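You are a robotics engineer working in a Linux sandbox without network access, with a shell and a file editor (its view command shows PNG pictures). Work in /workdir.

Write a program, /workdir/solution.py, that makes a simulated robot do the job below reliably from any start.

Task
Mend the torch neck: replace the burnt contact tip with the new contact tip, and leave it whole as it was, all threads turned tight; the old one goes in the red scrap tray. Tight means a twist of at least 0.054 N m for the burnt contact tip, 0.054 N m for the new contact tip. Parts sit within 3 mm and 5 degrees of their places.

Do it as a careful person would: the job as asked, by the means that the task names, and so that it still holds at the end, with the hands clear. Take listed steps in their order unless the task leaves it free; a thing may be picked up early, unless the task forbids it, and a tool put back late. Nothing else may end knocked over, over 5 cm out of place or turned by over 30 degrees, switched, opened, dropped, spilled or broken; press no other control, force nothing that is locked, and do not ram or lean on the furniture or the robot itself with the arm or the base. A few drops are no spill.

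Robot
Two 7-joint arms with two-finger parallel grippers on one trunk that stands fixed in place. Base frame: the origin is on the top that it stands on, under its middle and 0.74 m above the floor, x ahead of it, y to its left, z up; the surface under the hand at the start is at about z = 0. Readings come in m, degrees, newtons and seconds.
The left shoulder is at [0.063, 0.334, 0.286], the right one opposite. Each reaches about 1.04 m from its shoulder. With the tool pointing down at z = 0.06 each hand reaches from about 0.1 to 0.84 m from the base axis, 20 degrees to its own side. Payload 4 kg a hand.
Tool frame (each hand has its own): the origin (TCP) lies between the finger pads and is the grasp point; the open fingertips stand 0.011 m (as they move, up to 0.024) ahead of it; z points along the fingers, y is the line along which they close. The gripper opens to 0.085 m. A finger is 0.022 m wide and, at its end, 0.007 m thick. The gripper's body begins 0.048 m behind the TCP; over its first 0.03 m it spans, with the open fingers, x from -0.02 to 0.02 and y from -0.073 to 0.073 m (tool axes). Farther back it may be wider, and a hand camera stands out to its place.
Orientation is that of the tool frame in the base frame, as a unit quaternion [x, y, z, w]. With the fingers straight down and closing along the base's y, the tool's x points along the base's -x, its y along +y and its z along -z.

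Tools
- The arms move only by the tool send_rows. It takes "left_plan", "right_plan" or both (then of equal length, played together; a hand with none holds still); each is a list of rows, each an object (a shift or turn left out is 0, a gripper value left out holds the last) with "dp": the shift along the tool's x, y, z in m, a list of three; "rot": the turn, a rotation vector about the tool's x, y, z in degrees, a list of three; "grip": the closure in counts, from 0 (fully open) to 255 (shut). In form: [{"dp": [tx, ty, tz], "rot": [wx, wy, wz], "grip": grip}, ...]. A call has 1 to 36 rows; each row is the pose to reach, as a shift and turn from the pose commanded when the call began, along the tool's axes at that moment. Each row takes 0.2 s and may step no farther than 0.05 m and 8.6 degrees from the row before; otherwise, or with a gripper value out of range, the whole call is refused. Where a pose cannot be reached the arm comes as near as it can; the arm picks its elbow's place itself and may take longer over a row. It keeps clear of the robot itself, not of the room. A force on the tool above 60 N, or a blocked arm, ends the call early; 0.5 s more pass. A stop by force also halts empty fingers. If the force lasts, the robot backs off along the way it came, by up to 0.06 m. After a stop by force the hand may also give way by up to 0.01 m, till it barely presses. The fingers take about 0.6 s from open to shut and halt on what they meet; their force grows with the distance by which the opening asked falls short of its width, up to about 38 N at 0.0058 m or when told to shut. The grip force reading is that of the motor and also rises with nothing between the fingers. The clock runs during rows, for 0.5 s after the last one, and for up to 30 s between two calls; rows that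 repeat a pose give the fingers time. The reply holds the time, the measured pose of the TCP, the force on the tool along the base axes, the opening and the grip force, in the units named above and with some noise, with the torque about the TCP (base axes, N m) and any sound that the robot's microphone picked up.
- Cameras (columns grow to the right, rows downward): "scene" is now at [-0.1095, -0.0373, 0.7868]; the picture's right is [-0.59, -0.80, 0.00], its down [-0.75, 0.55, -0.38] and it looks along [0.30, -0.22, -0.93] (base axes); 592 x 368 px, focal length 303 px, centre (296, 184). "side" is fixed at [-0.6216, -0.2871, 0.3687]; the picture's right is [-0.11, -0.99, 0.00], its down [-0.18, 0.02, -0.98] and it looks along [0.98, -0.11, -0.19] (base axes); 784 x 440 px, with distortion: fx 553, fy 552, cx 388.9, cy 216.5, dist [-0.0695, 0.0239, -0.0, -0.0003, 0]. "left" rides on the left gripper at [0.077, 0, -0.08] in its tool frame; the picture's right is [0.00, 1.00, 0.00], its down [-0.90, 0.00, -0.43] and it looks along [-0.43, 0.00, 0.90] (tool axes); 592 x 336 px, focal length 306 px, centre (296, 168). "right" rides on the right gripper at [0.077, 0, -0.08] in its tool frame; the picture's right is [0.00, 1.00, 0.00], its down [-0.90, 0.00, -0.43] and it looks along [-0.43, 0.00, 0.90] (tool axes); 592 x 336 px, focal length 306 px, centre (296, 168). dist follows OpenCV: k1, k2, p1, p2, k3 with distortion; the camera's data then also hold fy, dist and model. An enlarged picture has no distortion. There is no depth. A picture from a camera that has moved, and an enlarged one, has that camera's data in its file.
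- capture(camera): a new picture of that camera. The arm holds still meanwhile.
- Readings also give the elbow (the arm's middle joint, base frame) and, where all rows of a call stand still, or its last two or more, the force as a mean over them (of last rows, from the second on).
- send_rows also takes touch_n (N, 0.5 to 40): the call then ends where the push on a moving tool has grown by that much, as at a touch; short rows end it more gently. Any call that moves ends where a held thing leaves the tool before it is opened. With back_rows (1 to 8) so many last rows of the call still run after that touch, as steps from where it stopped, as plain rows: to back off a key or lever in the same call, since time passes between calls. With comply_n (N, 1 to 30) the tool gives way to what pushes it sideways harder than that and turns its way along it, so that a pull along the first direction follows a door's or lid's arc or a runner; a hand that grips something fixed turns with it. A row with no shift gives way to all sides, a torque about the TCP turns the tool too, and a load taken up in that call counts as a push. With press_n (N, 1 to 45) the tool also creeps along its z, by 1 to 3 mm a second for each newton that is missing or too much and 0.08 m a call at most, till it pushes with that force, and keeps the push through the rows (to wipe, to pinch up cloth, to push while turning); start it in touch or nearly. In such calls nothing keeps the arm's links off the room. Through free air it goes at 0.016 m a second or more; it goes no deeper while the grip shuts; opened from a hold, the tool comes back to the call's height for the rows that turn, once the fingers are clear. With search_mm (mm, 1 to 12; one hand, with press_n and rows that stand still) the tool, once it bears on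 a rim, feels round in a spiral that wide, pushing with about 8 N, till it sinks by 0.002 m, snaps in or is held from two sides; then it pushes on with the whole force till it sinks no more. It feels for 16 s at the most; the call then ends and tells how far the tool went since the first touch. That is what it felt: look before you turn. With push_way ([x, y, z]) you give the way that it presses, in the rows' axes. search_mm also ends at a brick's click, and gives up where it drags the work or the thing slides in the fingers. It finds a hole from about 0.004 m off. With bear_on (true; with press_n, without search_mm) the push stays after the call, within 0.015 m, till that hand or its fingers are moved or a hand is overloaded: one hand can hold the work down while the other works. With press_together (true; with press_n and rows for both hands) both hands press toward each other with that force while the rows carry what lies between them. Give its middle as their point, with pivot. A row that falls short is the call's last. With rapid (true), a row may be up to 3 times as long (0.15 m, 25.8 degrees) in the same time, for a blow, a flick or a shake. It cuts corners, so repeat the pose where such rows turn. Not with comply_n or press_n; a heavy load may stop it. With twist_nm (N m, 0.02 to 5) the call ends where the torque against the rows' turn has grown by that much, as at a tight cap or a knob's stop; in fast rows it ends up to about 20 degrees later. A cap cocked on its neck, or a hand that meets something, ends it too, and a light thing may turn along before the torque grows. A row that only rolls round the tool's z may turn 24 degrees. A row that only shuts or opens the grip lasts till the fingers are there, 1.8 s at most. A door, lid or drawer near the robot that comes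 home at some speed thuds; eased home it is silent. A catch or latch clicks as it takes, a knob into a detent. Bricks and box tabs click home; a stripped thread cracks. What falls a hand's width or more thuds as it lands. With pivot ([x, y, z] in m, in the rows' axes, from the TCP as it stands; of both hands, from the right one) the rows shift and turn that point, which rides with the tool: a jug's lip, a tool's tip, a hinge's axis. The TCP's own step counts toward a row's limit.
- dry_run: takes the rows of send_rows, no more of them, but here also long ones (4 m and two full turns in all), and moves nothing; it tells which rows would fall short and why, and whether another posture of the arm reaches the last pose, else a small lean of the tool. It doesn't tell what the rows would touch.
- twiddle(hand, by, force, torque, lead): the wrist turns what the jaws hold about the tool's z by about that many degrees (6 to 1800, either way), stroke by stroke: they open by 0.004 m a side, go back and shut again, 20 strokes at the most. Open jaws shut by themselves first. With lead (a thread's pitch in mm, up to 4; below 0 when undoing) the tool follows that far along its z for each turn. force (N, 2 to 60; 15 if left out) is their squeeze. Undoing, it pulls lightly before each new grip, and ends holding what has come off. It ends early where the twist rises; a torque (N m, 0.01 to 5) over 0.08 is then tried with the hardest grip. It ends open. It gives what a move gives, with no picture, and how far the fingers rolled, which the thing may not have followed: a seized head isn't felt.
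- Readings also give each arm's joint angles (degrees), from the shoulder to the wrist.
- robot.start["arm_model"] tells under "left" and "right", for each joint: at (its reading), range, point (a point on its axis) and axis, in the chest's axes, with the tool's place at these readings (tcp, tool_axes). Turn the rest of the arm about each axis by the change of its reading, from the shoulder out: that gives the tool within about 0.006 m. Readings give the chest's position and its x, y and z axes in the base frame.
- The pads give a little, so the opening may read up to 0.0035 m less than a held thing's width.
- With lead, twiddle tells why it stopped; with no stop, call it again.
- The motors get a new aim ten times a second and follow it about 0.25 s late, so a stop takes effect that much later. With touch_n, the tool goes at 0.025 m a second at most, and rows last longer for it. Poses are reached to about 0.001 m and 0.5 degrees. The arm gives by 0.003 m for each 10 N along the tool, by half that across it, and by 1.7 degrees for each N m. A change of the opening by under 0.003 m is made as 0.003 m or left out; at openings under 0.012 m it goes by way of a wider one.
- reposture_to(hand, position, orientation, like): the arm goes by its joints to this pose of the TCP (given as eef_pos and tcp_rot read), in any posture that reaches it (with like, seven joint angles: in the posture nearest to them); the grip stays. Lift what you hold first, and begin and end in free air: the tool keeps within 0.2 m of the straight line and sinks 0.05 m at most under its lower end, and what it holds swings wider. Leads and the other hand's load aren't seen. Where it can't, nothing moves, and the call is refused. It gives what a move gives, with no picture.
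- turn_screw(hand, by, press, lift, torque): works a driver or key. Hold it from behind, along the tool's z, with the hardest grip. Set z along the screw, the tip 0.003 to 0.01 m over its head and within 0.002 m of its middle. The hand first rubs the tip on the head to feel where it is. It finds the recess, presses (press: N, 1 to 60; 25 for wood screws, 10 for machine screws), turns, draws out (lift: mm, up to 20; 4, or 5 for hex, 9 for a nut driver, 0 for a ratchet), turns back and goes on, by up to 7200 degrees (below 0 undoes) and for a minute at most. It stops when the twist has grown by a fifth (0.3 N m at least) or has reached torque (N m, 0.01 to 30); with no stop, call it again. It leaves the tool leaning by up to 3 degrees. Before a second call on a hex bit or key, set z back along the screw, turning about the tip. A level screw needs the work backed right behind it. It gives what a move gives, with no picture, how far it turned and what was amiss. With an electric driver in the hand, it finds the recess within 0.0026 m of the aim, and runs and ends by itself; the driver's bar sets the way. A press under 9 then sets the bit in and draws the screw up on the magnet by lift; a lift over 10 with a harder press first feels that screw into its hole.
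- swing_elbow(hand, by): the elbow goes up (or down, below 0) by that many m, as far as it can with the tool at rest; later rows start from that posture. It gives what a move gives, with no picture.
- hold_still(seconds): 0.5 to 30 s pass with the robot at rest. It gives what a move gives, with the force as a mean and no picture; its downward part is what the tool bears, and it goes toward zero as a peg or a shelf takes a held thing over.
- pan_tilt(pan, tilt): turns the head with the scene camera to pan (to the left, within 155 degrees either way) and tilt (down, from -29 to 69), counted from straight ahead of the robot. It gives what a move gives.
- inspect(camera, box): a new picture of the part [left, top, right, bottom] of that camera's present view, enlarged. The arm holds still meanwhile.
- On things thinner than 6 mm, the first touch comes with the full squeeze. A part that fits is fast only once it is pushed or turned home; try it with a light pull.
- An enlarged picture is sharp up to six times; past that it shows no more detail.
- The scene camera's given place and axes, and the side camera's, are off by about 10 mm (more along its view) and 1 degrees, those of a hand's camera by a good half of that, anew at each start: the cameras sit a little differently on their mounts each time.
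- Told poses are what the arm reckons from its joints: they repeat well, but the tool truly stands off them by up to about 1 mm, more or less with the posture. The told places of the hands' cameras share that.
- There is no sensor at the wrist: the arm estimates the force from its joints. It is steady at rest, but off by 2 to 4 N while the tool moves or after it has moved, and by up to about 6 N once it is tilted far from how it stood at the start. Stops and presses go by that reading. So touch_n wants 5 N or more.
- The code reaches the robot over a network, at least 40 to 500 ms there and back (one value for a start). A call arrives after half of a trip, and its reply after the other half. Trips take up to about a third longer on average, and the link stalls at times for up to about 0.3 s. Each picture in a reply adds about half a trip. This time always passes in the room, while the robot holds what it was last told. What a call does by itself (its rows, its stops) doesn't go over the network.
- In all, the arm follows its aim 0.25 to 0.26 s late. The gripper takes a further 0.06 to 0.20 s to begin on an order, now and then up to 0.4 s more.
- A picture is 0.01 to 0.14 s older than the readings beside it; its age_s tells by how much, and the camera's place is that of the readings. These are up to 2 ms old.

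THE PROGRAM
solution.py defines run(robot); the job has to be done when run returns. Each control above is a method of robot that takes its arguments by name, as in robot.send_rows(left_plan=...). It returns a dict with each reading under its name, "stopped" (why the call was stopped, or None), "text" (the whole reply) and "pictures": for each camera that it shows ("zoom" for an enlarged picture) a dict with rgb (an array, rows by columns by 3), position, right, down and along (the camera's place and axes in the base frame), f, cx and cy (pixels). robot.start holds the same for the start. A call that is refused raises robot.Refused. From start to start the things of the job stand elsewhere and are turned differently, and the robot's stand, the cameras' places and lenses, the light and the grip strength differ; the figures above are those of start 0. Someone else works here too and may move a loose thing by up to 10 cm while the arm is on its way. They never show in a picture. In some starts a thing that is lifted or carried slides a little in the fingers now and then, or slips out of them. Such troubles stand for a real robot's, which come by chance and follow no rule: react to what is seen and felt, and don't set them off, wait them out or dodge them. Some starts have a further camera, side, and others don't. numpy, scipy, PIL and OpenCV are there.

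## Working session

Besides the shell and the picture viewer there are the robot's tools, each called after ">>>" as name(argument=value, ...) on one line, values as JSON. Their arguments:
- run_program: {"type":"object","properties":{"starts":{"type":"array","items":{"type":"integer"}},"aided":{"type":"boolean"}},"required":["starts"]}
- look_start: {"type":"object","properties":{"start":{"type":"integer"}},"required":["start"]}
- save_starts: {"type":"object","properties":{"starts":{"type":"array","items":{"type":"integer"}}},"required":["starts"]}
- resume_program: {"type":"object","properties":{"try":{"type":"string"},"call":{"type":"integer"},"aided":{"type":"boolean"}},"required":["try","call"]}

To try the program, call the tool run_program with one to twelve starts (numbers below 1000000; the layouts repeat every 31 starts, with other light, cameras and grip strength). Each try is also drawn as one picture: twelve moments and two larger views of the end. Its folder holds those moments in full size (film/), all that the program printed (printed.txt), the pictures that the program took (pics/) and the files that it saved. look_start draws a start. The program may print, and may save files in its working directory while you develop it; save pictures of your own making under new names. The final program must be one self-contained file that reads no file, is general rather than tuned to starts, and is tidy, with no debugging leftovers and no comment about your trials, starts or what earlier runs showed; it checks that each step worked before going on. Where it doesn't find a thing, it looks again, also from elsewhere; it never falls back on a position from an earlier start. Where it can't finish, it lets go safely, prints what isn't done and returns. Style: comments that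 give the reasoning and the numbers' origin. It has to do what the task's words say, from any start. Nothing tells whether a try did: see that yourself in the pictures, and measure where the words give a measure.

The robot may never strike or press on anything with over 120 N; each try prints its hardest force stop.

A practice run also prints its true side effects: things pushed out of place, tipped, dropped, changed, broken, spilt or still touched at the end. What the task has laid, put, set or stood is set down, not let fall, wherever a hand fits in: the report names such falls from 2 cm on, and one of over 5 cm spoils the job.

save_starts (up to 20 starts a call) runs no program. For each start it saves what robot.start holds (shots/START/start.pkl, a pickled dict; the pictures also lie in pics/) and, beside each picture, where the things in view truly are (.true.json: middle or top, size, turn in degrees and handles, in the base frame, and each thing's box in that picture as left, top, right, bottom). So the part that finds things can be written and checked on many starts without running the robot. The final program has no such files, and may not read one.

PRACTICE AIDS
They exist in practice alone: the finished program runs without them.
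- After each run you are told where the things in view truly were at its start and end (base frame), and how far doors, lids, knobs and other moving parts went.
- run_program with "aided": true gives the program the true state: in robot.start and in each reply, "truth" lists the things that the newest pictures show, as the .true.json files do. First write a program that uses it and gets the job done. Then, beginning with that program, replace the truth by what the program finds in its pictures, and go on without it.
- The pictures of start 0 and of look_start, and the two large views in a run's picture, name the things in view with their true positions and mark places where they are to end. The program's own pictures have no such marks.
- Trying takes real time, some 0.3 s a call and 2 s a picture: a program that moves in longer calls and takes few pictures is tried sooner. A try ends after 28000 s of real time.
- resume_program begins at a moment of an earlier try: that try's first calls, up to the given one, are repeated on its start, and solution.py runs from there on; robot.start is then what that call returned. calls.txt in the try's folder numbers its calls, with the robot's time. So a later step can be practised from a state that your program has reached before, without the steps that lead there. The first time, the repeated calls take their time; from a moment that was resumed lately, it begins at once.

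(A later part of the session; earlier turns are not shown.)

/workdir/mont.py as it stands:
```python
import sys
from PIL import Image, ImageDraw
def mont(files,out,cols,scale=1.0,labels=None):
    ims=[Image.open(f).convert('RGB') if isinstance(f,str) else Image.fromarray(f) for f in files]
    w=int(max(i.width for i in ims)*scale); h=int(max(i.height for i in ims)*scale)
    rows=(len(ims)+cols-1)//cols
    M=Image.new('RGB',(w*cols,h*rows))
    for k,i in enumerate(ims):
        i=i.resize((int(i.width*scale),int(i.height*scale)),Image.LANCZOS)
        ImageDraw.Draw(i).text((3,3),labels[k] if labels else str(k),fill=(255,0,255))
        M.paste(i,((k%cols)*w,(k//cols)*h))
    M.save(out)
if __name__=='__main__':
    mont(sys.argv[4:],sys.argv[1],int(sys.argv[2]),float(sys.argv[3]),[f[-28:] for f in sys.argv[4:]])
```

>>> run_program(starts=[3100,3101,3102,3103,3104,3105,3106,3107,3108,3109,3110])

```text
start 3100: the program ran to its end; ended at 615 s after 254 calls; force stops 0; side effects: none; picture: runs/095_start3100/film.png
truly, at the start (base frame, m): new contact tip middle [0.113, -0.144, 0.008], turned -159.0 degrees; torch nozzle middle [0.025, -0.18, 0.103], turned -45.0 degrees; scrap top [0.205, -0.433, 0.004], turned -39.0 degrees; leaflet middle [0.355, -0.051, 0.133], turned -28.0 degrees; red scrap tray middle [0.205, -0.433, 0.013], turned -39.0 degrees
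truly, at the end (base frame, m): new contact tip middle [0.025, -0.18, 0.119], turned 24.0 degrees; torch nozzle middle [0.025, -0.18, 0.103], turned -36.0 degrees; scrap top [0.205, -0.434, 0.004], turned -39.0 degrees; leaflet middle [0.355, -0.051, 0.133], turned -28.0 degrees; red scrap tray middle [0.205, -0.434, 0.013], turned -39.0 degrees
The torch neck is mended.

start 3101: the program ran to its end; ended at 558 s after 210 calls; force stops 0; side effects: none; picture: runs/095_start3101/film.png
truly, at the start (base frame, m): new contact tip middle [0.017, -0.12, 0.008], turned -90.0 degrees; torch nozzle middle [0.11, -0.155, 0.103], turned 90.0 degrees; scrap top [0.018, 0.151, 0.004], turned 108.0 degrees
truly, at the end (base frame, m): new contact tip middle [0.11, -0.155, 0.119], turned 2.0 degrees; torch nozzle middle [0.11, -0.155, 0.103], turned 85.0 degrees; clamp bar middle [0.04, -0.61, 0.007], turned 88.0 degrees; star knob middle [0.04, -0.535, 0.016], turned 90.0 degrees; leaflet middle [-0.194, -0.117, 0.133], turned 100.0 degrees; red scrap tray middle [0.018, 0.151, 0.013], turned 108.0 degrees
The torch neck is mended.

start 3102: the program ran to its end; ended at 616 s after 225 calls; force stops 0; side effects: none; picture: runs/095_start3102/film.png
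truly, at the start (base frame, m): new contact tip middle [0.075, -0.241, 0.008], turned -145.0 degrees; torch nozzle middle [0.025, -0.18, 0.103], turned -45.0 degrees; scrap top [0.311, -0.32, 0.004], turned -45.0 degrees; leaflet middle [0.32, 0.0, 0.133], turned -29.0 degrees; red scrap tray middle [0.311, -0.32, 0.013], turned -45.0 degrees
truly, at the end (base frame, m): new contact tip middle [0.025, -0.18, 0.119], turned 17.0 degrees; torch nozzle middle [0.025, -0.18, 0.103], turned -42.0 degrees; burnt contact tip middle [0.293, -0.304, 0.012], turned 39.0 degrees; scrap top [0.311, -0.32, 0.004], turned -45.0 degrees; leaflet middle [0.32, 0.0, 0.133], turned -29.0 degrees; red scrap tray middle [0.311, -0.32, 0.013], turned -45.0 degrees
The torch neck is mended.

start 3103: the program ran to its end; ended at 673 s after 285 calls; force stops 0; side effects: none; picture: runs/095_start3103/film.png
truly, at the start (base frame, m): new contact tip middle [0.049, -0.158, 0.018], turned 143.0 degrees; torch nozzle middle [0.025, -0.18, 0.103], turned -45.0 degrees; scrap top [0.264, -0.339, 0.004], turned -43.0 degrees; leaflet middle [0.351, -0.175, 0.133], turned -42.0 degrees; red scrap tray middle [0.264, -0.339, 0.013], turned -43.0 degrees
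truly, at the end (base frame, m): new contact tip middle [0.025, -0.18, 0.119], turned -49.0 degrees; torch nozzle middle [0.025, -0.18, 0.103], turned -45.0 degrees; scrap top [0.264, -0.34, 0.004], turned -43.0 degrees; leaflet middle [0.351, -0.175, 0.133], turned -42.0 degrees; red scrap tray middle [0.264, -0.34, 0.013], turned -43.0 degrees
Setback: the new contact tip slipped out of the fingers
The torch neck is mended.

start 3104: the program ran to its end; ended at 628 s after 228 calls; force stops 0; side effects: none; picture: runs/095_start3104/film.png
truly, at the start (base frame, m): new contact tip middle [0.189, -0.073, 0.008], turned -179.0 degrees; torch nozzle middle [0.11, -0.155, 0.103], turned 90.0 degrees; scrap top [0.047, 0.183, 0.004], turned 89.0 degrees
truly, at the end (base frame, m): new contact tip middle [0.11, -0.155, 0.119], turned 57.0 degrees; torch nozzle middle [0.11, -0.155, 0.103], turned 85.0 degrees; scrap top [0.047, 0.183, 0.004], turned 89.0 degrees; clamp bar middle [0.04, -0.61, 0.007], turned 88.0 degrees; star knob middle [0.04, -0.535, 0.016], turned 90.0 degrees; leaflet middle [-0.176, -0.068, 0.133], turned 90.0 degrees; red scrap tray middle [0.047, 0.183, 0.013], turned 89.0 degrees
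Setback: the nozzle slipped out of the fingers
The torch neck is mended.

start 3105: the program ran to its end; ended at 590 s after 255 calls; force stops 0; side effects: none; picture: runs/095_start3105/film.png
truly, at the start (base frame, m): new contact tip middle [0.037, -0.08, 0.008], turned 124.0 degrees; torch nozzle middle [0.025, -0.18, 0.103], turned -45.0 degrees; scrap top [0.255, -0.395, 0.004], turned -31.0 degrees; leaflet middle [0.419, -0.125, 0.133], turned -27.0 degrees; red scrap tray middle [0.255, -0.395, 0.013], turned -31.0 degrees
truly, at the end (base frame, m): new contact tip middle [0.025, -0.18, 0.119], turned -7.0 degrees; torch nozzle middle [0.025, -0.18, 0.103], turned -37.0 degrees; red scrap tray middle [0.256, -0.396, 0.013], turned -31.0 degrees; leaflet middle [0.419, -0.125, 0.133], turned -27.0 degrees
Setback: the new contact tip slipped out of the fingers
Setback: the new contact tip slipped out of the fingers
The torch neck is mended.

start 3106: the program ran to its end; ended at 591 s after 228 calls; force stops 0; side effects: none; picture: runs/095_start3106/film.png
truly, at the start (base frame, m): new contact tip middle [0.204, -0.048, 0.008], turned -88.0 degrees; torch nozzle middle [0.11, -0.155, 0.103], turned 90.0 degrees; scrap top [0.062, 0.141, 0.004], turned 96.0 degrees
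truly, at the end (base frame, m): new contact tip middle [0.11, -0.155, 0.119], turned -88.0 degrees; torch nozzle middle [0.11, -0.155, 0.103], turned 85.0 degrees; scrap top [0.062, 0.141, 0.004], turned 96.0 degrees; clamp bar middle [0.04, -0.61, 0.007], turned 88.0 degrees; star knob middle [0.04, -0.535, 0.016], turned 90.0 degrees; red scrap tray middle [0.062, 0.141, 0.013], turned 96.0 degrees
Setback: the new contact tip slipped out of the fingers
The torch neck is mended.

start 3107: the program ran to its end; ended at 563 s after 218 calls; force stops 0; side effects: none; picture: runs/095_start3107/film.png
truly, at the start (base frame, m): new contact tip middle [0.18, -0.37, 0.008], turned -117.0 degrees; torch nozzle middle [0.025, -0.18, 0.103], turned -45.0 degrees; scrap top [0.317, -0.41, 0.004], turned -28.0 degrees; leaflet middle [0.346, -0.144, 0.133], turned -49.0 degrees; red scrap tray middle [0.317, -0.41, 0.013], turned -28.0 degrees
truly, at the end (base frame, m): new contact tip middle [0.025, -0.18, 0.119], turned 25.0 degrees; torch nozzle middle [0.025, -0.18, 0.103], turned -45.0 degrees; burnt contact tip middle [0.319, -0.393, 0.012], turned 9.0 degrees; scrap top [0.317, -0.411, 0.004], turned -28.0 degrees; leaflet middle [0.346, -0.144, 0.133], turned -49.0 degrees
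The torch neck is mended.

start 3108: the program ran to its end; ended at 630 s after 230 calls; force stops 0; side effects: none; picture: runs/095_start3108/film.png
truly, at the start (base frame, m): new contact tip middle [0.199, -0.363, 0.008], turned -122.0 degrees; torch nozzle middle [0.025, -0.18, 0.103], turned -45.0 degrees; scrap top [0.264, -0.477, 0.004], turned -37.0 degrees; leaflet middle [0.337, -0.083, 0.133], turned -64.0 degrees; red scrap tray middle [0.264, -0.477, 0.013], turned -37.0 degrees
truly, at the end (base frame, m): gas diffuser middle [0.025, -0.18, 0.091], turned -45.0 degrees; new contact tip middle [0.025, -0.18, 0.119], turned 63.0 degrees; torch nozzle middle [0.025, -0.18, 0.103], turned -45.0 degrees; burnt contact tip middle [0.265, -0.46, 0.012], turned -2.0 degrees; scrap top [0.264, -0.477, 0.004], turned -37.0 degrees; leaflet middle [0.337, -0.083, 0.133], turned -64.0 degrees; red scrap tray middle [0.264, -0.477, 0.013], turned -37.0 degrees
The torch neck is mended.

start 3109: the program ran to its end; ended at 558 s after 226 calls; force stops 0; side effects: none; picture: runs/095_start3109/film.png
truly, at the start (base frame, m): new contact tip middle [0.209, -0.349, 0.008], turned -127.0 degrees; torch nozzle middle [0.025, -0.18, 0.103], turned -45.0 degrees; scrap top [0.277, -0.452, 0.004], turned -65.0 degrees; leaflet middle [0.296, -0.024, 0.133], turned -35.0 degrees; red scrap tray middle [0.277, -0.452, 0.013], turned -65.0 degrees
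truly, at the end (base frame, m): new contact tip middle [0.025, -0.18, 0.119], turned 14.0 degrees; torch nozzle middle [0.025, -0.18, 0.103], turned -35.0 degrees; burnt contact tip middle [0.287, -0.44, 0.012], turned -6.0 degrees; scrap top [0.278, -0.452, 0.004], turned -65.0 degrees; leaflet middle [0.296, -0.024, 0.133], turned -35.0 degrees; red scrap tray middle [0.278, -0.452, 0.013], turned -65.0 degrees
The torch neck is mended.

start 3110: the program ran to its end; ended at 540 s after 211 calls; force stops 0; side effects: none; picture: runs/095_start3110/film.png
truly, at the start (base frame, m): new contact tip middle [0.198, 0.055, 0.008], turned 43.0 degrees; torch nozzle middle [0.16, -0.105, 0.103], turned 90.0 degrees; scrap top [0.158, 0.216, 0.004], turned 85.0 degrees; red scrap tray middle [0.158, 0.216, 0.013], turned 85.0 degrees
truly, at the end (base frame, m): new contact tip middle [0.16, -0.105, 0.119], turned 42.0 degrees; torch nozzle middle [0.16, -0.105, 0.103], turned 85.0 degrees; clamp bar middle [0.09, -0.56, 0.007], turned 88.0 degrees; star knob middle [0.09, -0.485, 0.016], turned 90.0 degrees; leaflet middle [-0.239, -0.855, 0.133], turned 90.0 degrees; red scrap tray middle [0.158, 0.216, 0.013], turned 85.0 degrees
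The torch neck is mended.
```

>>> run_program(starts=[3111,3112,3113,3114,3115,3116,3117,3118,3119,3120])

```text
start 3111: the program ran to its end; ended at 477 s after 180 calls; force stops 0; side effects: none; picture: runs/096_start3111/film.png
truly, at the start (base frame, m): new contact tip middle [0.179, -0.048, 0.008], turned -154.0 degrees; torch nozzle middle [0.11, -0.155, 0.103], turned 90.0 degrees; scrap top [0.177, 0.196, 0.004], turned 81.0 degrees; red scrap tray middle [0.177, 0.196, 0.013], turned 81.0 degrees
truly, at the end (base frame, m): new contact tip middle [0.11, -0.155, 0.119], turned 12.0 degrees; torch nozzle middle [0.11, -0.155, 0.103], turned 85.0 degrees; scrap top [0.177, 0.197, 0.004], turned 81.0 degrees; clamp bar middle [0.04, -0.61, 0.007], turned 88.0 degrees; star knob middle [0.04, -0.535, 0.016], turned 90.0 degrees; leaflet middle [-0.185, -0.105, 0.133], turned 98.0 degrees; red scrap tray middle [0.177, 0.197, 0.013], turned 81.0 degrees
The torch neck is mended.

start 3112: the program ran to its end; ended at 582 s after 242 calls; force stops 0; side effects: none; picture: runs/096_start3112/film.png
truly, at the start (base frame, m): new contact tip middle [0.122, -0.023, 0.009], turned 145.0 degrees; torch nozzle middle [0.11, -0.155, 0.103], turned 90.0 degrees; scrap top [0.105, 0.153, 0.004], turned 111.0 degrees
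truly, at the end (base frame, m): gas diffuser middle [0.11, -0.155, 0.091], turned 90.0 degrees; new contact tip middle [0.11, -0.155, 0.119], turned 0.0 degrees; torch nozzle middle [0.11, -0.155, 0.103], turned 25.0 degrees; scrap top [0.105, 0.153, 0.004], turned 111.0 degrees; clamp bar middle [0.04, -0.61, 0.007], turned 88.0 degrees; star knob middle [0.04, -0.535, 0.016], turned 90.0 degrees; red scrap tray middle [0.105, 0.153, 0.013], turned 111.0 degrees
Setback: the nozzle slipped out of the fingers
The torch neck is mended.

start 3113: the program ran to its end; ended at 530 s after 213 calls; force stops 0; side effects: none; picture: runs/096_start3113/film.png
truly, at the start (base frame, m): new contact tip middle [0.02, -0.085, 0.008], turned 150.0 degrees; torch nozzle middle [0.025, -0.18, 0.103], turned -45.0 degrees; scrap top [0.2, -0.368, 0.004], turned -55.0 degrees; leaflet middle [0.367, -0.168, 0.133], turned -60.0 degrees
truly, at the end (base frame, m): gas diffuser middle [0.025, -0.18, 0.091], turned -45.0 degrees; new contact tip middle [0.025, -0.18, 0.119], turned 12.0 degrees; torch nozzle middle [0.025, -0.18, 0.103], turned -42.0 degrees; burnt contact tip middle [0.204, -0.344, 0.012], turned -5.0 degrees; scrap top [0.2, -0.369, 0.004], turned -55.0 degrees; red scrap tray middle [0.2, -0.369, 0.013], turned -55.0 degrees; leaflet middle [0.367, -0.168, 0.133], turned -60.0 degrees
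The torch neck is mended.

start 3114: the program ran to its end; ended at 677 s after 246 calls; force stops 0; side effects: none; picture: runs/096_start3114/film.png
truly, at the start (base frame, m): new contact tip middle [0.052, -0.108, 0.008], turned -165.0 degrees; torch nozzle middle [0.025, -0.18, 0.103], turned -45.0 degrees; leaflet middle [0.278, -0.175, 0.133], turned -43.0 degrees; red scrap tray middle [0.181, -0.388, 0.013], turned -53.0 degrees
truly, at the end (base frame, m): gas diffuser middle [0.025, -0.18, 0.091], turned -45.0 degrees; new contact tip middle [0.025, -0.18, 0.119], turned 114.0 degrees; torch nozzle middle [0.025, -0.18, 0.103], turned -46.0 degrees; leaflet middle [0.278, -0.175, 0.133], turned -43.0 degrees; red scrap tray middle [0.181, -0.389, 0.013], turned -53.0 degrees
The torch neck is mended.

start 3115: the program ran to its end; ended at 644 s after 251 calls; force stops 0; side effects: none; picture: runs/096_start3115/film.png
truly, at the start (base frame, m): new contact tip middle [0.063, -0.107, 0.008], turned -127.0 degrees; torch nozzle middle [0.025, -0.18, 0.103], turned -45.0 degrees; scrap top [0.241, -0.402, 0.004], turned -67.0 degrees; leaflet middle [0.287, -0.179, 0.133], turned -46.0 degrees; red scrap tray middle [0.241, -0.402, 0.013], turned -67.0 degrees
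truly, at the end (base frame, m): new contact tip middle [0.025, -0.18, 0.119], turned -59.0 degrees; torch nozzle middle [0.025, -0.18, 0.103], turned -45.0 degrees; scrap top [0.241, -0.402, 0.004], turned -67.0 degrees; leaflet middle [0.287, -0.179, 0.133], turned -46.0 degrees; red scrap tray middle [0.241, -0.402, 0.013], turned -67.0 degrees
Setback: the new contact tip slipped out of the fingers
The torch neck is mended.

start 3116: the program ran to its end; ended at 548 s after 232 calls; force stops 0; side effects: none; picture: runs/096_start3116/film.png
truly, at the start (base frame, m): new contact tip middle [0.064, -0.204, 0.018], turned 17.0 degrees; torch nozzle middle [0.025, -0.18, 0.103], turned -45.0 degrees; scrap top [0.172, -0.429, 0.004], turned -54.0 degrees; leaflet middle [0.35, -0.121, 0.133], turned -59.0 degrees; red scrap tray middle [0.172, -0.429, 0.013], turned -54.0 degrees
truly, at the end (base frame, m): gas diffuser middle [0.025, -0.18, 0.091], turned -45.0 degrees; new contact tip middle [0.025, -0.18, 0.119], turned 37.0 degrees; torch nozzle middle [0.025, -0.18, 0.103], turned -46.0 degrees; scrap top [0.172, -0.429, 0.004], turned -54.0 degrees; leaflet middle [0.35, -0.121, 0.133], turned -59.0 degrees; red scrap tray middle [0.172, -0.429, 0.013], turned -54.0 degrees
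The torch neck is mended.

start 3117: the program ran to its end; ended at 613 s after 230 calls; force stops 0; side effects: none; picture: runs/096_start3117/film.png
truly, at the start (base frame, m): new contact tip middle [0.022, -0.088, 0.008], turned -34.0 degrees; torch nozzle middle [0.025, -0.18, 0.103], turned -45.0 degrees; scrap top [0.267, -0.413, 0.004], turned -35.0 degrees; leaflet middle [0.298, -0.111, 0.133], turned -42.0 degrees; red scrap tray middle [0.267, -0.413, 0.013], turned -35.0 degrees
truly, at the end (base frame, m): gas diffuser middle [0.025, -0.18, 0.091], turned -45.0 degrees; new contact tip middle [0.025, -0.18, 0.119], turned 36.0 degrees; torch nozzle middle [0.025, -0.18, 0.103], turned -44.0 degrees; scrap top [0.267, -0.414, 0.004], turned -35.0 degrees; leaflet middle [0.298, -0.111, 0.133], turned -42.0 degrees; red scrap tray middle [0.267, -0.414, 0.013], turned -35.0 degrees
The torch neck is mended.

start 3118: the program ran to its end; ended at 552 s after 213 calls; force stops 0; side effects: none; picture: runs/096_start3118/film.png
truly, at the start (base frame, m): new contact tip middle [0.084, 0.073, 0.008], turned -78.0 degrees; torch nozzle middle [0.11, -0.155, 0.103], turned 90.0 degrees; scrap top [0.014, 0.203, 0.004], turned 80.0 degrees
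truly, at the end (base frame, m): gas diffuser middle [0.11, -0.155, 0.091], turned 90.0 degrees; new contact tip middle [0.11, -0.155, 0.119], turned 45.0 degrees; torch nozzle middle [0.11, -0.155, 0.103], turned 85.0 degrees; clamp bar middle [0.04, -0.61, 0.007], turned 88.0 degrees; star knob middle [0.04, -0.535, 0.016], turned 90.0 degrees; leaflet middle [-0.218, 0.001, 0.133], turned 78.0 degrees
The torch neck is mended.

start 3119: the program ran to its end; ended at 582 s after 221 calls; force stops 0; side effects: none; picture: runs/096_start3119/film.png
truly, at the start (base frame, m): new contact tip middle [0.179, -0.357, 0.008], turned -125.0 degrees; torch nozzle middle [0.025, -0.18, 0.103], turned -45.0 degrees; scrap top [0.291, -0.457, 0.004], turned -19.0 degrees; leaflet middle [0.361, -0.147, 0.133], turned -61.0 degrees; red scrap tray middle [0.291, -0.457, 0.013], turned -19.0 degrees
truly, at the end (base frame, m): gas diffuser middle [0.025, -0.18, 0.091], turned -45.0 degrees; new contact tip middle [0.025, -0.18, 0.119], turned 32.0 degrees; torch nozzle middle [0.025, -0.18, 0.103], turned -45.0 degrees; burnt contact tip middle [0.301, -0.44, 0.012], turned 129.0 degrees; scrap top [0.292, -0.457, 0.004], turned -19.0 degrees; leaflet middle [0.361, -0.147, 0.133], turned -61.0 degrees; red scrap tray middle [0.292, -0.457, 0.013], turned -19.0 degrees
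The torch neck is mended.

start 3120: the program ran to its end; ended at 629 s after 221 calls; force stops 0; side effects: none; picture: runs/096_start3120/film.png
truly, at the start (base frame, m): new contact tip middle [0.059, -0.223, 0.017], turned -58.0 degrees; torch nozzle middle [0.025, -0.18, 0.103], turned -45.0 degrees; scrap top [0.227, -0.389, 0.004], turned -64.0 degrees; leaflet middle [0.386, -0.068, 0.133], turned -24.0 degrees; red scrap tray middle [0.227, -0.389, 0.013], turned -64.0 degrees
truly, at the end (base frame, m): gas diffuser middle [0.025, -0.18, 0.091], turned -45.0 degrees; new contact tip middle [0.025, -0.18, 0.119], turned 13.0 degrees; torch nozzle middle [0.025, -0.18, 0.103], turned -45.0 degrees; scrap top [0.227, -0.389, 0.004], turned -64.0 degrees; red scrap tray middle [0.227, -0.389, 0.013], turned -64.0 degrees; leaflet middle [0.386, -0.068, 0.133], turned -24.0 degrees
The torch neck is mended.
```

>>> run_program(starts=[3121,3122,3123,3124,3125,3126,3127,3128,3129,3130])

```text
start 3121: the program ran to its end; ended at 758 s after 298 calls; force stops 0; side effects: none; picture: runs/097_start3121/film.png
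truly, at the start (base frame, m): new contact tip middle [0.099, -0.264, 0.008], turned -120.0 degrees; torch nozzle middle [0.025, -0.18, 0.103], turned -45.0 degrees; scrap top [0.256, -0.426, 0.004], turned -35.0 degrees; leaflet middle [0.419, -0.147, 0.133], turned -64.0 degrees; red scrap tray middle [0.256, -0.426, 0.013], turned -35.0 degrees
truly, at the end (base frame, m): gas diffuser middle [0.025, -0.18, 0.091], turned -45.0 degrees; new contact tip middle [0.025, -0.18, 0.119], turned 137.0 degrees; torch nozzle middle [0.025, -0.18, 0.103], turned -44.0 degrees; burnt contact tip middle [0.26, -0.407, 0.012], turned 148.0 degrees; scrap top [0.257, -0.426, 0.004], turned -36.0 degrees; red scrap tray middle [0.257, -0.426, 0.013], turned -36.0 degrees; leaflet middle [0.419, -0.147, 0.133], turned -64.0 degrees
Setback: the new contact tip slipped out of the fingers
The torch neck is mended.

start 3122: the program ran to its end; ended at 601 s after 227 calls; force stops 0; side effects: none; picture: runs/097_start3122/film.png
truly, at the start (base frame, m): new contact tip middle [0.087, -0.097, 0.008], turned -11.0 degrees; torch nozzle middle [0.11, -0.205, 0.103], turned 90.0 degrees; scrap top [0.089, 0.133, 0.004], turned 56.0 degrees
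truly, at the end (base frame, m): new contact tip middle [0.11, -0.205, 0.119], turned 15.0 degrees; torch nozzle middle [0.11, -0.205, 0.103], turned 92.0 degrees; burnt contact tip middle [0.113, 0.109, 0.012], turned 160.0 degrees; scrap top [0.089, 0.133, 0.004], turned 56.0 degrees; clamp bar middle [0.04, -0.66, 0.007], turned 88.0 degrees; star knob middle [0.04, -0.585, 0.016], turned 90.0 degrees; red scrap tray middle [0.089, 0.133, 0.013], turned 56.0 degrees; leaflet middle [-0.225, 0.027, 0.133], turned 76.0 degrees
The torch neck is mended.

start 3123: the program ran to its end; ended at 589 s after 222 calls; force stops 0; side effects: none; picture: runs/097_start3123/film.png
truly, at the start (base frame, m): new contact tip middle [0.031, -0.105, 0.011], turned 3.0 degrees; torch nozzle middle [0.025, -0.18, 0.103], turned -45.0 degrees; scrap top [0.28, -0.445, 0.004], turned -24.0 degrees; leaflet middle [0.275, -0.028, 0.133], turned -48.0 degrees; red scrap tray middle [0.28, -0.445, 0.013], turned -24.0 degrees
truly, at the end (base frame, m): gas diffuser middle [0.025, -0.18, 0.091], turned -45.0 degrees; new contact tip middle [0.025, -0.18, 0.119], turned -6.0 degrees; torch nozzle middle [0.025, -0.18, 0.103], turned -44.0 degrees; burnt contact tip middle [0.28, -0.427, 0.012], turned -167.0 degrees; scrap top [0.28, -0.446, 0.004], turned -24.0 degrees; leaflet middle [0.275, -0.028, 0.133], turned -48.0 degrees; red scrap tray middle [0.28, -0.446, 0.013], turned -24.0 degrees
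The torch neck is mended.

start 3124: the program ran to its end; ended at 536 s after 214 calls; force stops 0; side effects: none; picture: runs/097_start3124/film.png
truly, at the start (base frame, m): new contact tip middle [0.097, -0.1, 0.018], turned -157.0 degrees; torch nozzle middle [0.11, -0.055, 0.103], turned 90.0 degrees; scrap top [0.194, 0.092, 0.004], turned 85.0 degrees
truly, at the end (base frame, m): new contact tip middle [0.11, -0.055, 0.119], turned -5.0 degrees; torch nozzle middle [0.11, -0.055, 0.103], turned 85.0 degrees; burnt contact tip middle [0.173, 0.082, 0.012], turned -12.0 degrees; scrap top [0.194, 0.092, 0.004], turned 85.0 degrees; red scrap tray middle [0.194, 0.092, 0.013], turned 85.0 degrees; clamp bar middle [0.04, -0.51, 0.007], turned 88.0 degrees; leaflet middle [-0.218, 0.035, 0.133], turned 84.0 degrees; star knob middle [0.04, -0.435, 0.016], turned 90.0 degrees; leaflet middle [-0.289, -0.805, 0.133], turned 90.0 degrees; long square tube middle [0.05, -1.01, 0.015], turned 178.0 degrees
The torch neck is mended.

start 3125: the program ran to its end; ended at 496 s after 210 calls; force stops 0; side effects: none; picture: runs/097_start3125/film.png
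truly, at the start (base frame, m): new contact tip middle [0.139, -0.137, 0.018], turned -101.0 degrees; torch nozzle middle [0.11, -0.155, 0.103], turned 90.0 degrees; scrap top [0.123, 0.146, 0.004], turned 103.0 degrees; star knob middle [0.04, -0.535, 0.016], turned 90.0 degrees
truly, at the end (base frame, m): gas diffuser middle [0.11, -0.155, 0.091], turned 90.0 degrees; new contact tip middle [0.11, -0.155, 0.119], turned -40.0 degrees; torch nozzle middle [0.11, -0.155, 0.103], turned 90.0 degrees; scrap top [0.123, 0.146, 0.004], turned 103.0 degrees; clamp bar middle [0.04, -0.61, 0.007], turned 88.0 degrees; star knob middle [0.04, -0.535, 0.016], turned 90.0 degrees; red scrap tray middle [0.123, 0.146, 0.013], turned 103.0 degrees; leaflet middle [-0.213, 0.051, 0.133], turned 80.0 degrees
The torch neck is mended.

start 3126: the program ran to its end; ended at 557 s after 207 calls; force stops 0; side effects: none; picture: runs/097_start3126/film.png
truly, at the start (base frame, m): new contact tip middle [0.188, -0.029, 0.008], turned 64.0 degrees; torch nozzle middle [0.11, -0.155, 0.103], turned 90.0 degrees; scrap top [0.043, 0.156, 0.004], turned 72.0 degrees
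truly, at the end (base frame, m): new contact tip middle [0.11, -0.155, 0.119], turned 11.0 degrees; torch nozzle middle [0.11, -0.155, 0.103], turned 85.0 degrees; scrap top [0.043, 0.156, 0.004], turned 72.0 degrees; clamp bar middle [0.04, -0.61, 0.007], turned 88.0 degrees; star knob middle [0.04, -0.535, 0.016], turned 90.0 degrees; red scrap tray middle [0.043, 0.156, 0.013], turned 72.0 degrees; leaflet middle [-0.22, 0.093, 0.133], turned 73.0 degrees
The torch neck is mended.

start 3127: the program ran to its end; ended at 691 s after 269 calls; force stops 0; side effects: none; picture: runs/097_start3127/film.png
truly, at the start (base frame, m): new contact tip middle [0.099, 0.011, 0.008], turned -18.0 degrees; torch nozzle middle [0.11, -0.105, 0.103], turned 90.0 degrees; scrap top [0.007, 0.174, 0.004], turned 90.0 degrees
truly, at the end (base frame, m): new contact tip middle [0.11, -0.105, 0.119], turned 99.0 degrees; torch nozzle middle [0.11, -0.105, 0.103], turned -92.0 degrees; scrap top [0.007, 0.175, 0.004], turned 90.0 degrees; clamp bar middle [0.04, -0.56, 0.007], turned 88.0 degrees; leaflet middle [-0.179, 0.016, 0.133], turned 84.0 degrees; star knob middle [0.04, -0.485, 0.016], turned 90.0 degrees; red scrap tray middle [0.007, 0.175, 0.013], turned 90.0 degrees; leaflet middle [-0.289, -0.855, 0.133], turned 90.0 degrees
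Setback: the nozzle slipped out of the fingers
Setback: the nozzle slipped out of the fingers
The torch neck is mended.

start 3128: the program ran to its end; ended at 575 s after 199 calls; force stops 0; side effects: none; picture: runs/097_start3128/film.png
truly, at the start (base frame, m): new contact tip middle [0.135, -0.036, 0.011], turned 17.0 degrees; torch nozzle middle [0.11, -0.205, 0.103], turned 90.0 degrees; scrap top [0.129, 0.169, 0.004], turned 95.0 degrees
truly, at the end (base frame, m): new contact tip middle [0.11, -0.205, 0.119], turned 52.0 degrees; torch nozzle middle [0.11, -0.205, 0.103], turned 90.0 degrees; scrap top [0.129, 0.169, 0.004], turned 95.0 degrees; clamp bar middle [0.04, -0.66, 0.007], turned 88.0 degrees; star knob middle [0.04, -0.585, 0.016], turned 90.0 degrees; leaflet middle [-0.185, -0.111, 0.133], turned 87.0 degrees
The torch neck is mended.

start 3129: the program ran to its end; ended at 719 s after 297 calls; force stops 0; side effects: none; picture: runs/097_start3129/film.png
truly, at the start (base frame, m): new contact tip middle [0.176, -0.364, 0.008], turned 50.0 degrees; torch nozzle middle [0.025, -0.18, 0.103], turned -45.0 degrees; scrap top [0.277, -0.398, 0.004], turned -58.0 degrees; leaflet middle [0.307, -0.148, 0.133], turned -47.0 degrees; red scrap tray middle [0.277, -0.398, 0.013], turned -58.0 degrees
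truly, at the end (base frame, m): new contact tip middle [0.025, -0.18, 0.119], turned -21.0 degrees; torch nozzle middle [0.025, -0.18, 0.103], turned -45.0 degrees; burnt contact tip middle [0.293, -0.378, 0.012], turned 179.0 degrees; scrap top [0.277, -0.398, 0.004], turned -58.0 degrees; leaflet middle [0.307, -0.148, 0.133], turned -47.0 degrees; red scrap tray middle [0.277, -0.398, 0.013], turned -58.0 degrees
Setback: the new contact tip slipped out of the fingers
Setback: the new contact tip slipped out of the fingers
Setback: the new contact tip slipped out of the fingers
The torch neck is mended.

start 3130: the program ran to its end; ended at 494 s after 214 calls; force stops 0; side effects: none; picture: runs/097_start3130/film.png
truly, at the start (base frame, m): new contact tip middle [0.019, -0.177, 0.008], turned -55.0 degrees; torch nozzle middle [0.11, -0.155, 0.103], turned 90.0 degrees; scrap top [0.135, 0.168, 0.004], turned 68.0 degrees
truly, at the end (base frame, m): new contact tip middle [0.11, -0.155, 0.119], turned 8.0 degrees; torch nozzle middle [0.11, -0.155, 0.103], turned 88.0 degrees; clamp bar middle [0.04, -0.61, 0.007], turned 88.0 degrees; star knob middle [0.04, -0.535, 0.016], turned 90.0 degrees; leaflet middle [-0.178, 0.003, 0.133], turned 86.0 degrees; red scrap tray middle [0.135, 0.168, 0.013], turned 68.0 degrees
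The torch neck is mended.
```

```bash
cd /workdir && cmp solution.py final_095.py && echo same && cat ver.py && wc -l solution.py && ls
```

```text
same
import sys,glob,numpy as np,cv2
from mont import mont
ims,labels=[],[]
for D in sorted(glob.glob(f'runs/{sys.argv[1]}_start*')):
    fs=sorted(glob.glob(D+'/pics/*_left.png')); best=None; cands=[]
    for f in fs:
        a=cv2.imread(f)[...,::-1].astype(float)+8
        m=(a[...,0]/a[...,1]>2.1)&(a[...,1]/a[...,2]<1.35)
        n,lab,st,c=cv2.connectedComponentsWithStats(np.uint8(m))
        if n>1:
            i=1+np.argmax(st[1:,4])
            if st[i,4]>7000 and abs(c[i][0]-296)<45 and 60<c[i][1]<200: cands.append((f,c[i]))
    f,c=cands[-1]; a=cv2.imread(f)[...,::-1]
    ims.append(cv2.getRectSubPix(np.ascontiguousarray(a),(240,240),tuple(map(float,c)))); labels.append(D[-3:]+' '+f[-12:-9])
    for f in sorted(glob.glob(D+'/pics/*_zoom.png'))[-1:]:
        a=cv2.imread(f)[...,::-1]; h,w=a.shape[:2]; ims.append(cv2.resize(np.ascontiguousarray(a[:,(w-h)//2:(w+h)//2]),(240,240))); labels.append(f[-12:-9])
mont(ims,'o.png',6,0.85,labels)
2195 solution.py
cal.pkl
crop.py
dev.py
ds.py
e1.py
e10.py
e11.py
e12.py
e13.py
e14.py
e15.py
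e16.py
e2.py
e3.py
e4.py
e5.py
e6.py
e7.py
e8.py
e9.py
ed.py
exp.py
f0.txt
f0_old.txt
f0n.txt
f1.txt
f1_old.txt
f1n.txt
fake.py
final.py
final_052.py
final_075.py
final_087.py
final_095.py
held.pkl
hooks.py
last.py
leaf.pkl
lib0.py
loc.pkl
log.txt
mc_noz.pkl
mc_tip.pkl
mk.sh
mont.py
o.png
pics
rec.pkl
runs
rv.py
shots
solution.py
src
src_bak31
src_bak42
src_bak47
src_bak48
src_bak63
src_bak72
src_bak81
src_bak87
src_drag
src_v1
stand.pkl
start0
t.py
t10.py
t11.py
t12.py
t13.py
t2.py
t20.py
t21.py
t22.py
t23.py
t24.py
t25.py
t3.py
t30.py
t31.py
t32.py
t33.py
t34.py
t35.py
t36.py
t37.py
t38.py
t39.py
t4.py
t40.py
t41.py
t42.py
t43.py
t44.py
t45.py
t46.py
t47.py
t48.py
t49.py
t5.py
t50.py
t51.py
t52.py
t53.py
t54.py
t55.py
t56.py
t57.py
t6.py
t60.py
t61.py
t62.py
t63.py
t64.py
t65.py
t66.py
t67.py
t68.py
t69.py
t7.py
t70.py
t71.py
t72.py
t73.py
t74.py
t8.py
t9.py
t90.py
t91.py
t92.py
tab.py
things.pkl
tips.pkl
v
ver.py
vis.py
x1.py
x2.py
x3.py
x3a.py
x3b.py
x4.py
x5.py
x6.py
x7.py
x8.py
x9.py
```

```bash
cd /workdir && for r in 095 096 097; do python3 ver.py $r && cp o.png ver_$r.png; done; ls -la ver_*.png
```

```text
-rw-r--r-- 1 agent agent 1174273 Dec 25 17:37 ver_095.png
-rw-r--r-- 1 agent agent 1073762 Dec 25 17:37 ver_096.png
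-rw-r--r-- 1 agent agent 1076083 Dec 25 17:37 ver_097.png
```

View /workdir/ver_095.png

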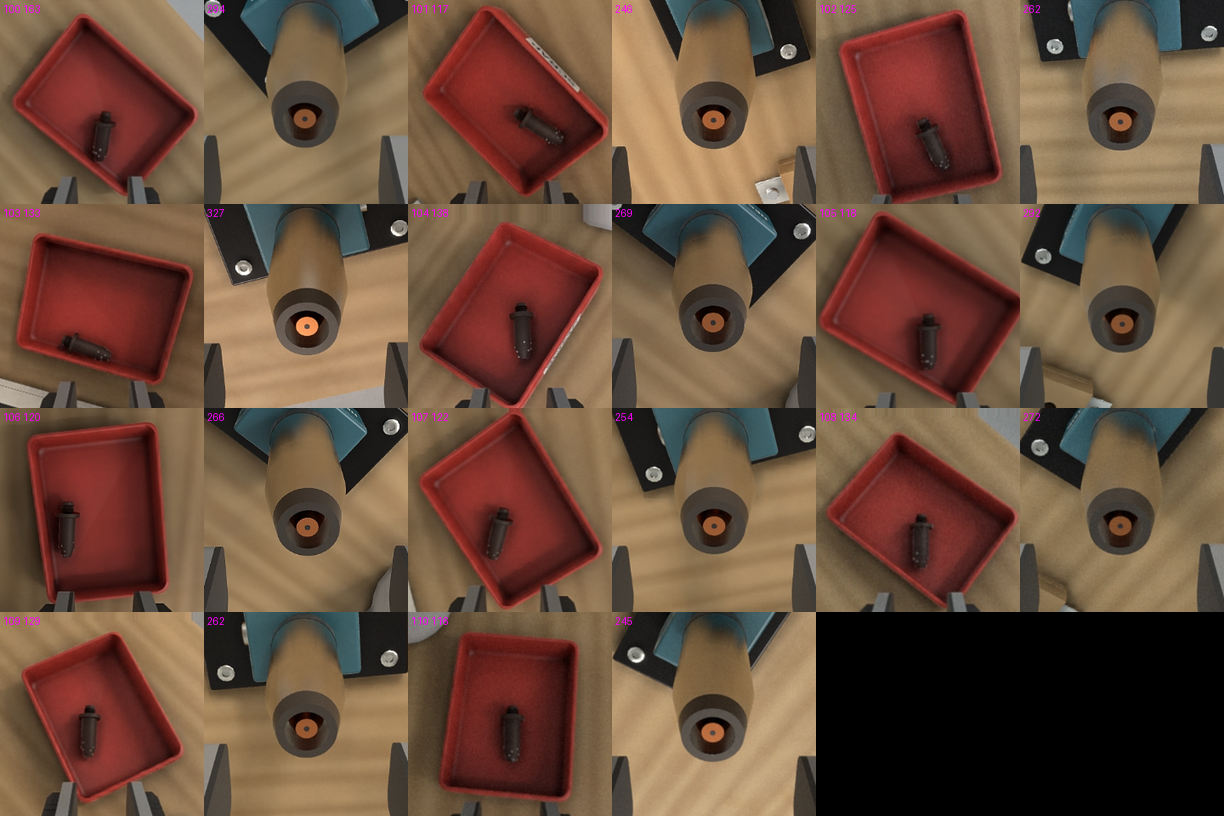

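View /workdir/ver_096.png

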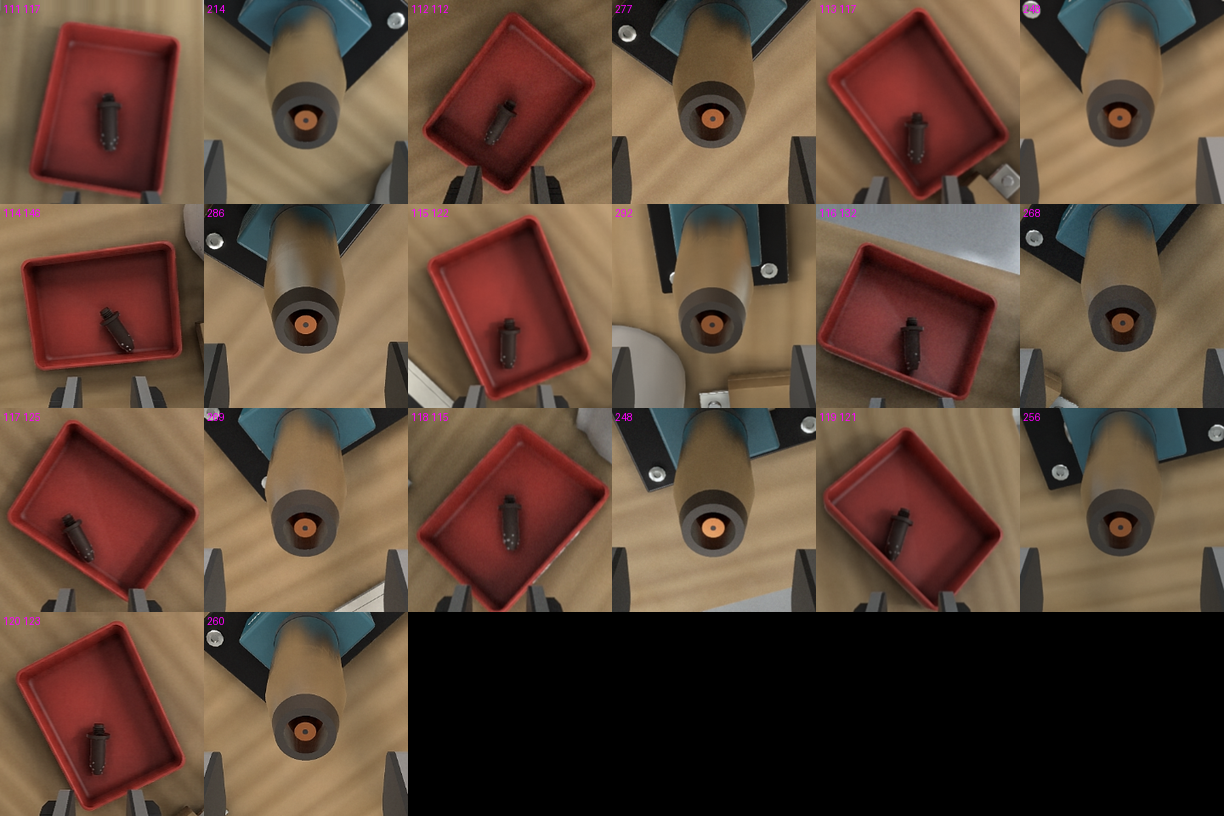

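View /workdir/ver_097.png

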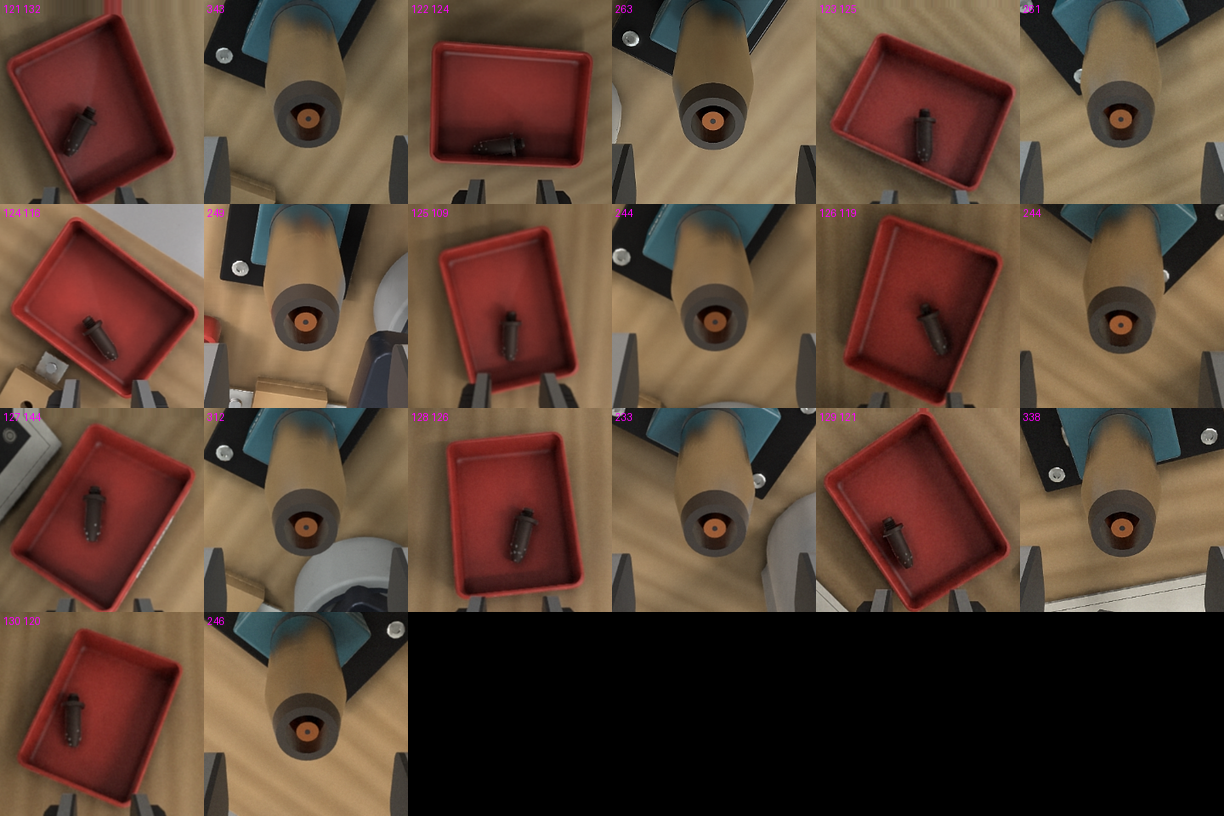

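```bash
cd /workdir && python3 -m py_compile solution.py && echo compiled; grep -n -i -E "open\(|pickle|imwrite|imread|truth|\.save|np\.load|TODO|debug|start [0-9]|trial|earlier run|try [0-9]" solution.py; echo ---; grep -n "^import\|^from" solution.py; echo ---; grep -n "print(" solution.py; echo ---; sed -n 1,60p solution.py; python3 -m pyflakes solution.py 2>&1 | head
```

```text
compiled
---
10:import collections
11:import contextlib
12:import copy
13:import dataclasses
14:import functools
15:import itertools
17:import cv2
18:import numpy as np
19:from scipy.ndimage import binary_fill_holes, distance_transform_edt, map_coordinates
20:from scipy.spatial import KDTree
21:from scipy.spatial.transform import Rotation
---
2162:                print('Setback:', trouble)
2191:        print('Not done: ' + '; '.join(undone) if undone else 'The torch neck is mended.')
---
"""Replaces the burnt contact tip of a welding torch neck that stands upright in a clamp.

The nozzle is a push fit over the tip, so the order is: pull the nozzle off and stand it aside, unscrew the burnt
tip and lay it in the red tray, screw the new tip in, and push the nozzle home again.

The head's camera finds things roughly. The camera of the working hand, calibrated on the clamp, then measures them
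to a fraction of a millimetre by fitting their outlines. Every move is planned round a model of the bench, and every
step is checked by sight or by feel and begun again if it went wrong. Lengths are in metres, in the base frame.
"""
import collections
import contextlib
import copy
import dataclasses
import functools
import itertools

import cv2
import numpy as np
from scipy.ndimage import binary_fill_holes, distance_transform_edt, map_coordinates
from scipy.spatial import KDTree
from scipy.spatial.transform import Rotation

UP = np.array([0.0, 0.0, 1.0])


# ---------------------------------------------------------------- geometry

def unit(v):
    v = np.asarray(v, float)
    return v / np.linalg.norm(v)


def turn(axis, degrees):
    return Rotation.from_rotvec(unit(axis) * np.radians(degrees)).as_matrix()


def level(degrees):
    """The level unit vector with this bearing."""
    return np.array([np.cos(np.radians(degrees)), np.sin(np.radians(degrees)), 0.0])


def bearing(v):
    return np.degrees(np.arctan2(v[1], v[0]))


def wrapped(radians):
    return (radians + np.pi) % (2 * np.pi) - np.pi


def angle_between(a, b):
    return np.degrees(np.arccos(np.clip(unit(a) @ unit(b), -1, 1)))


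def frame(z, x):
    """Axes with this z, and with x as near to the given one as can be."""
    z = unit(z)
    x = unit(x - (x @ z) * z)
    return np.column_stack([x, np.cross(z, x), z])
python3.13: No module named pyflakes
```

```bash
cd /workdir && for d in runs/095_start* runs/096_start* runs/097_start*; do echo "== $d"; cat $d/printed.txt | cut -c1-160; done; ls runs/097_start3129
```

```text
== runs/095_start3100
The torch neck is mended.
== runs/095_start3101
The torch neck is mended.
== runs/095_start3102
The torch neck is mended.
== runs/095_start3103
Setback: the new contact tip slipped out of the fingers
The torch neck is mended.
== runs/095_start3104
Setback: the nozzle slipped out of the fingers
The torch neck is mended.
== runs/095_start3105
Setback: the new contact tip slipped out of the fingers
Setback: the new contact tip slipped out of the fingers
The torch neck is mended.
== runs/095_start3106
Setback: the new contact tip slipped out of the fingers
The torch neck is mended.
== runs/095_start3107
The torch neck is mended.
== runs/095_start3108
The torch neck is mended.
== runs/095_start3109
The torch neck is mended.
== runs/095_start3110
The torch neck is mended.
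== runs/096_start3111
The torch neck is mended.
== runs/096_start3112
Setback: the nozzle slipped out of the fingers
The torch neck is mended.
== runs/096_start3113
The torch neck is mended.
== runs/096_start3114
The torch neck is mended.
== runs/096_start3115
Setback: the new contact tip slipped out of the fingers
The torch neck is mended.
== runs/096_start3116
The torch neck is mended.
== runs/096_start3117
The torch neck is mended.
== runs/096_start3118
The torch neck is mended.
== runs/096_start3119
The torch neck is mended.
== runs/096_start3120
The torch neck is mended.
== runs/097_start3121
Setback: the new contact tip slipped out of the fingers
The torch neck is mended.
== runs/097_start3122
The torch neck is mended.
== runs/097_start3123
The torch neck is mended.
== runs/097_start3124
The torch neck is mended.
== runs/097_start3125
The torch neck is mended.
== runs/097_start3126
The torch neck is mended.
== runs/097_start3127
Setback: the nozzle slipped out of the fingers
Setback: the nozzle slipped out of the fingers
The torch neck is mended.
== runs/097_start3128
The torch neck is mended.
== runs/097_start3129
Setback: the new contact tip slipped out of the fingers
Setback: the new contact tip slipped out of the fingers
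Setback: the new contact tip slipped out of the fingers
The torch neck is mended.
== runs/097_start3130
The torch neck is mended.
calls.txt
film
film.png
pics
printed.txt
solution.py
```

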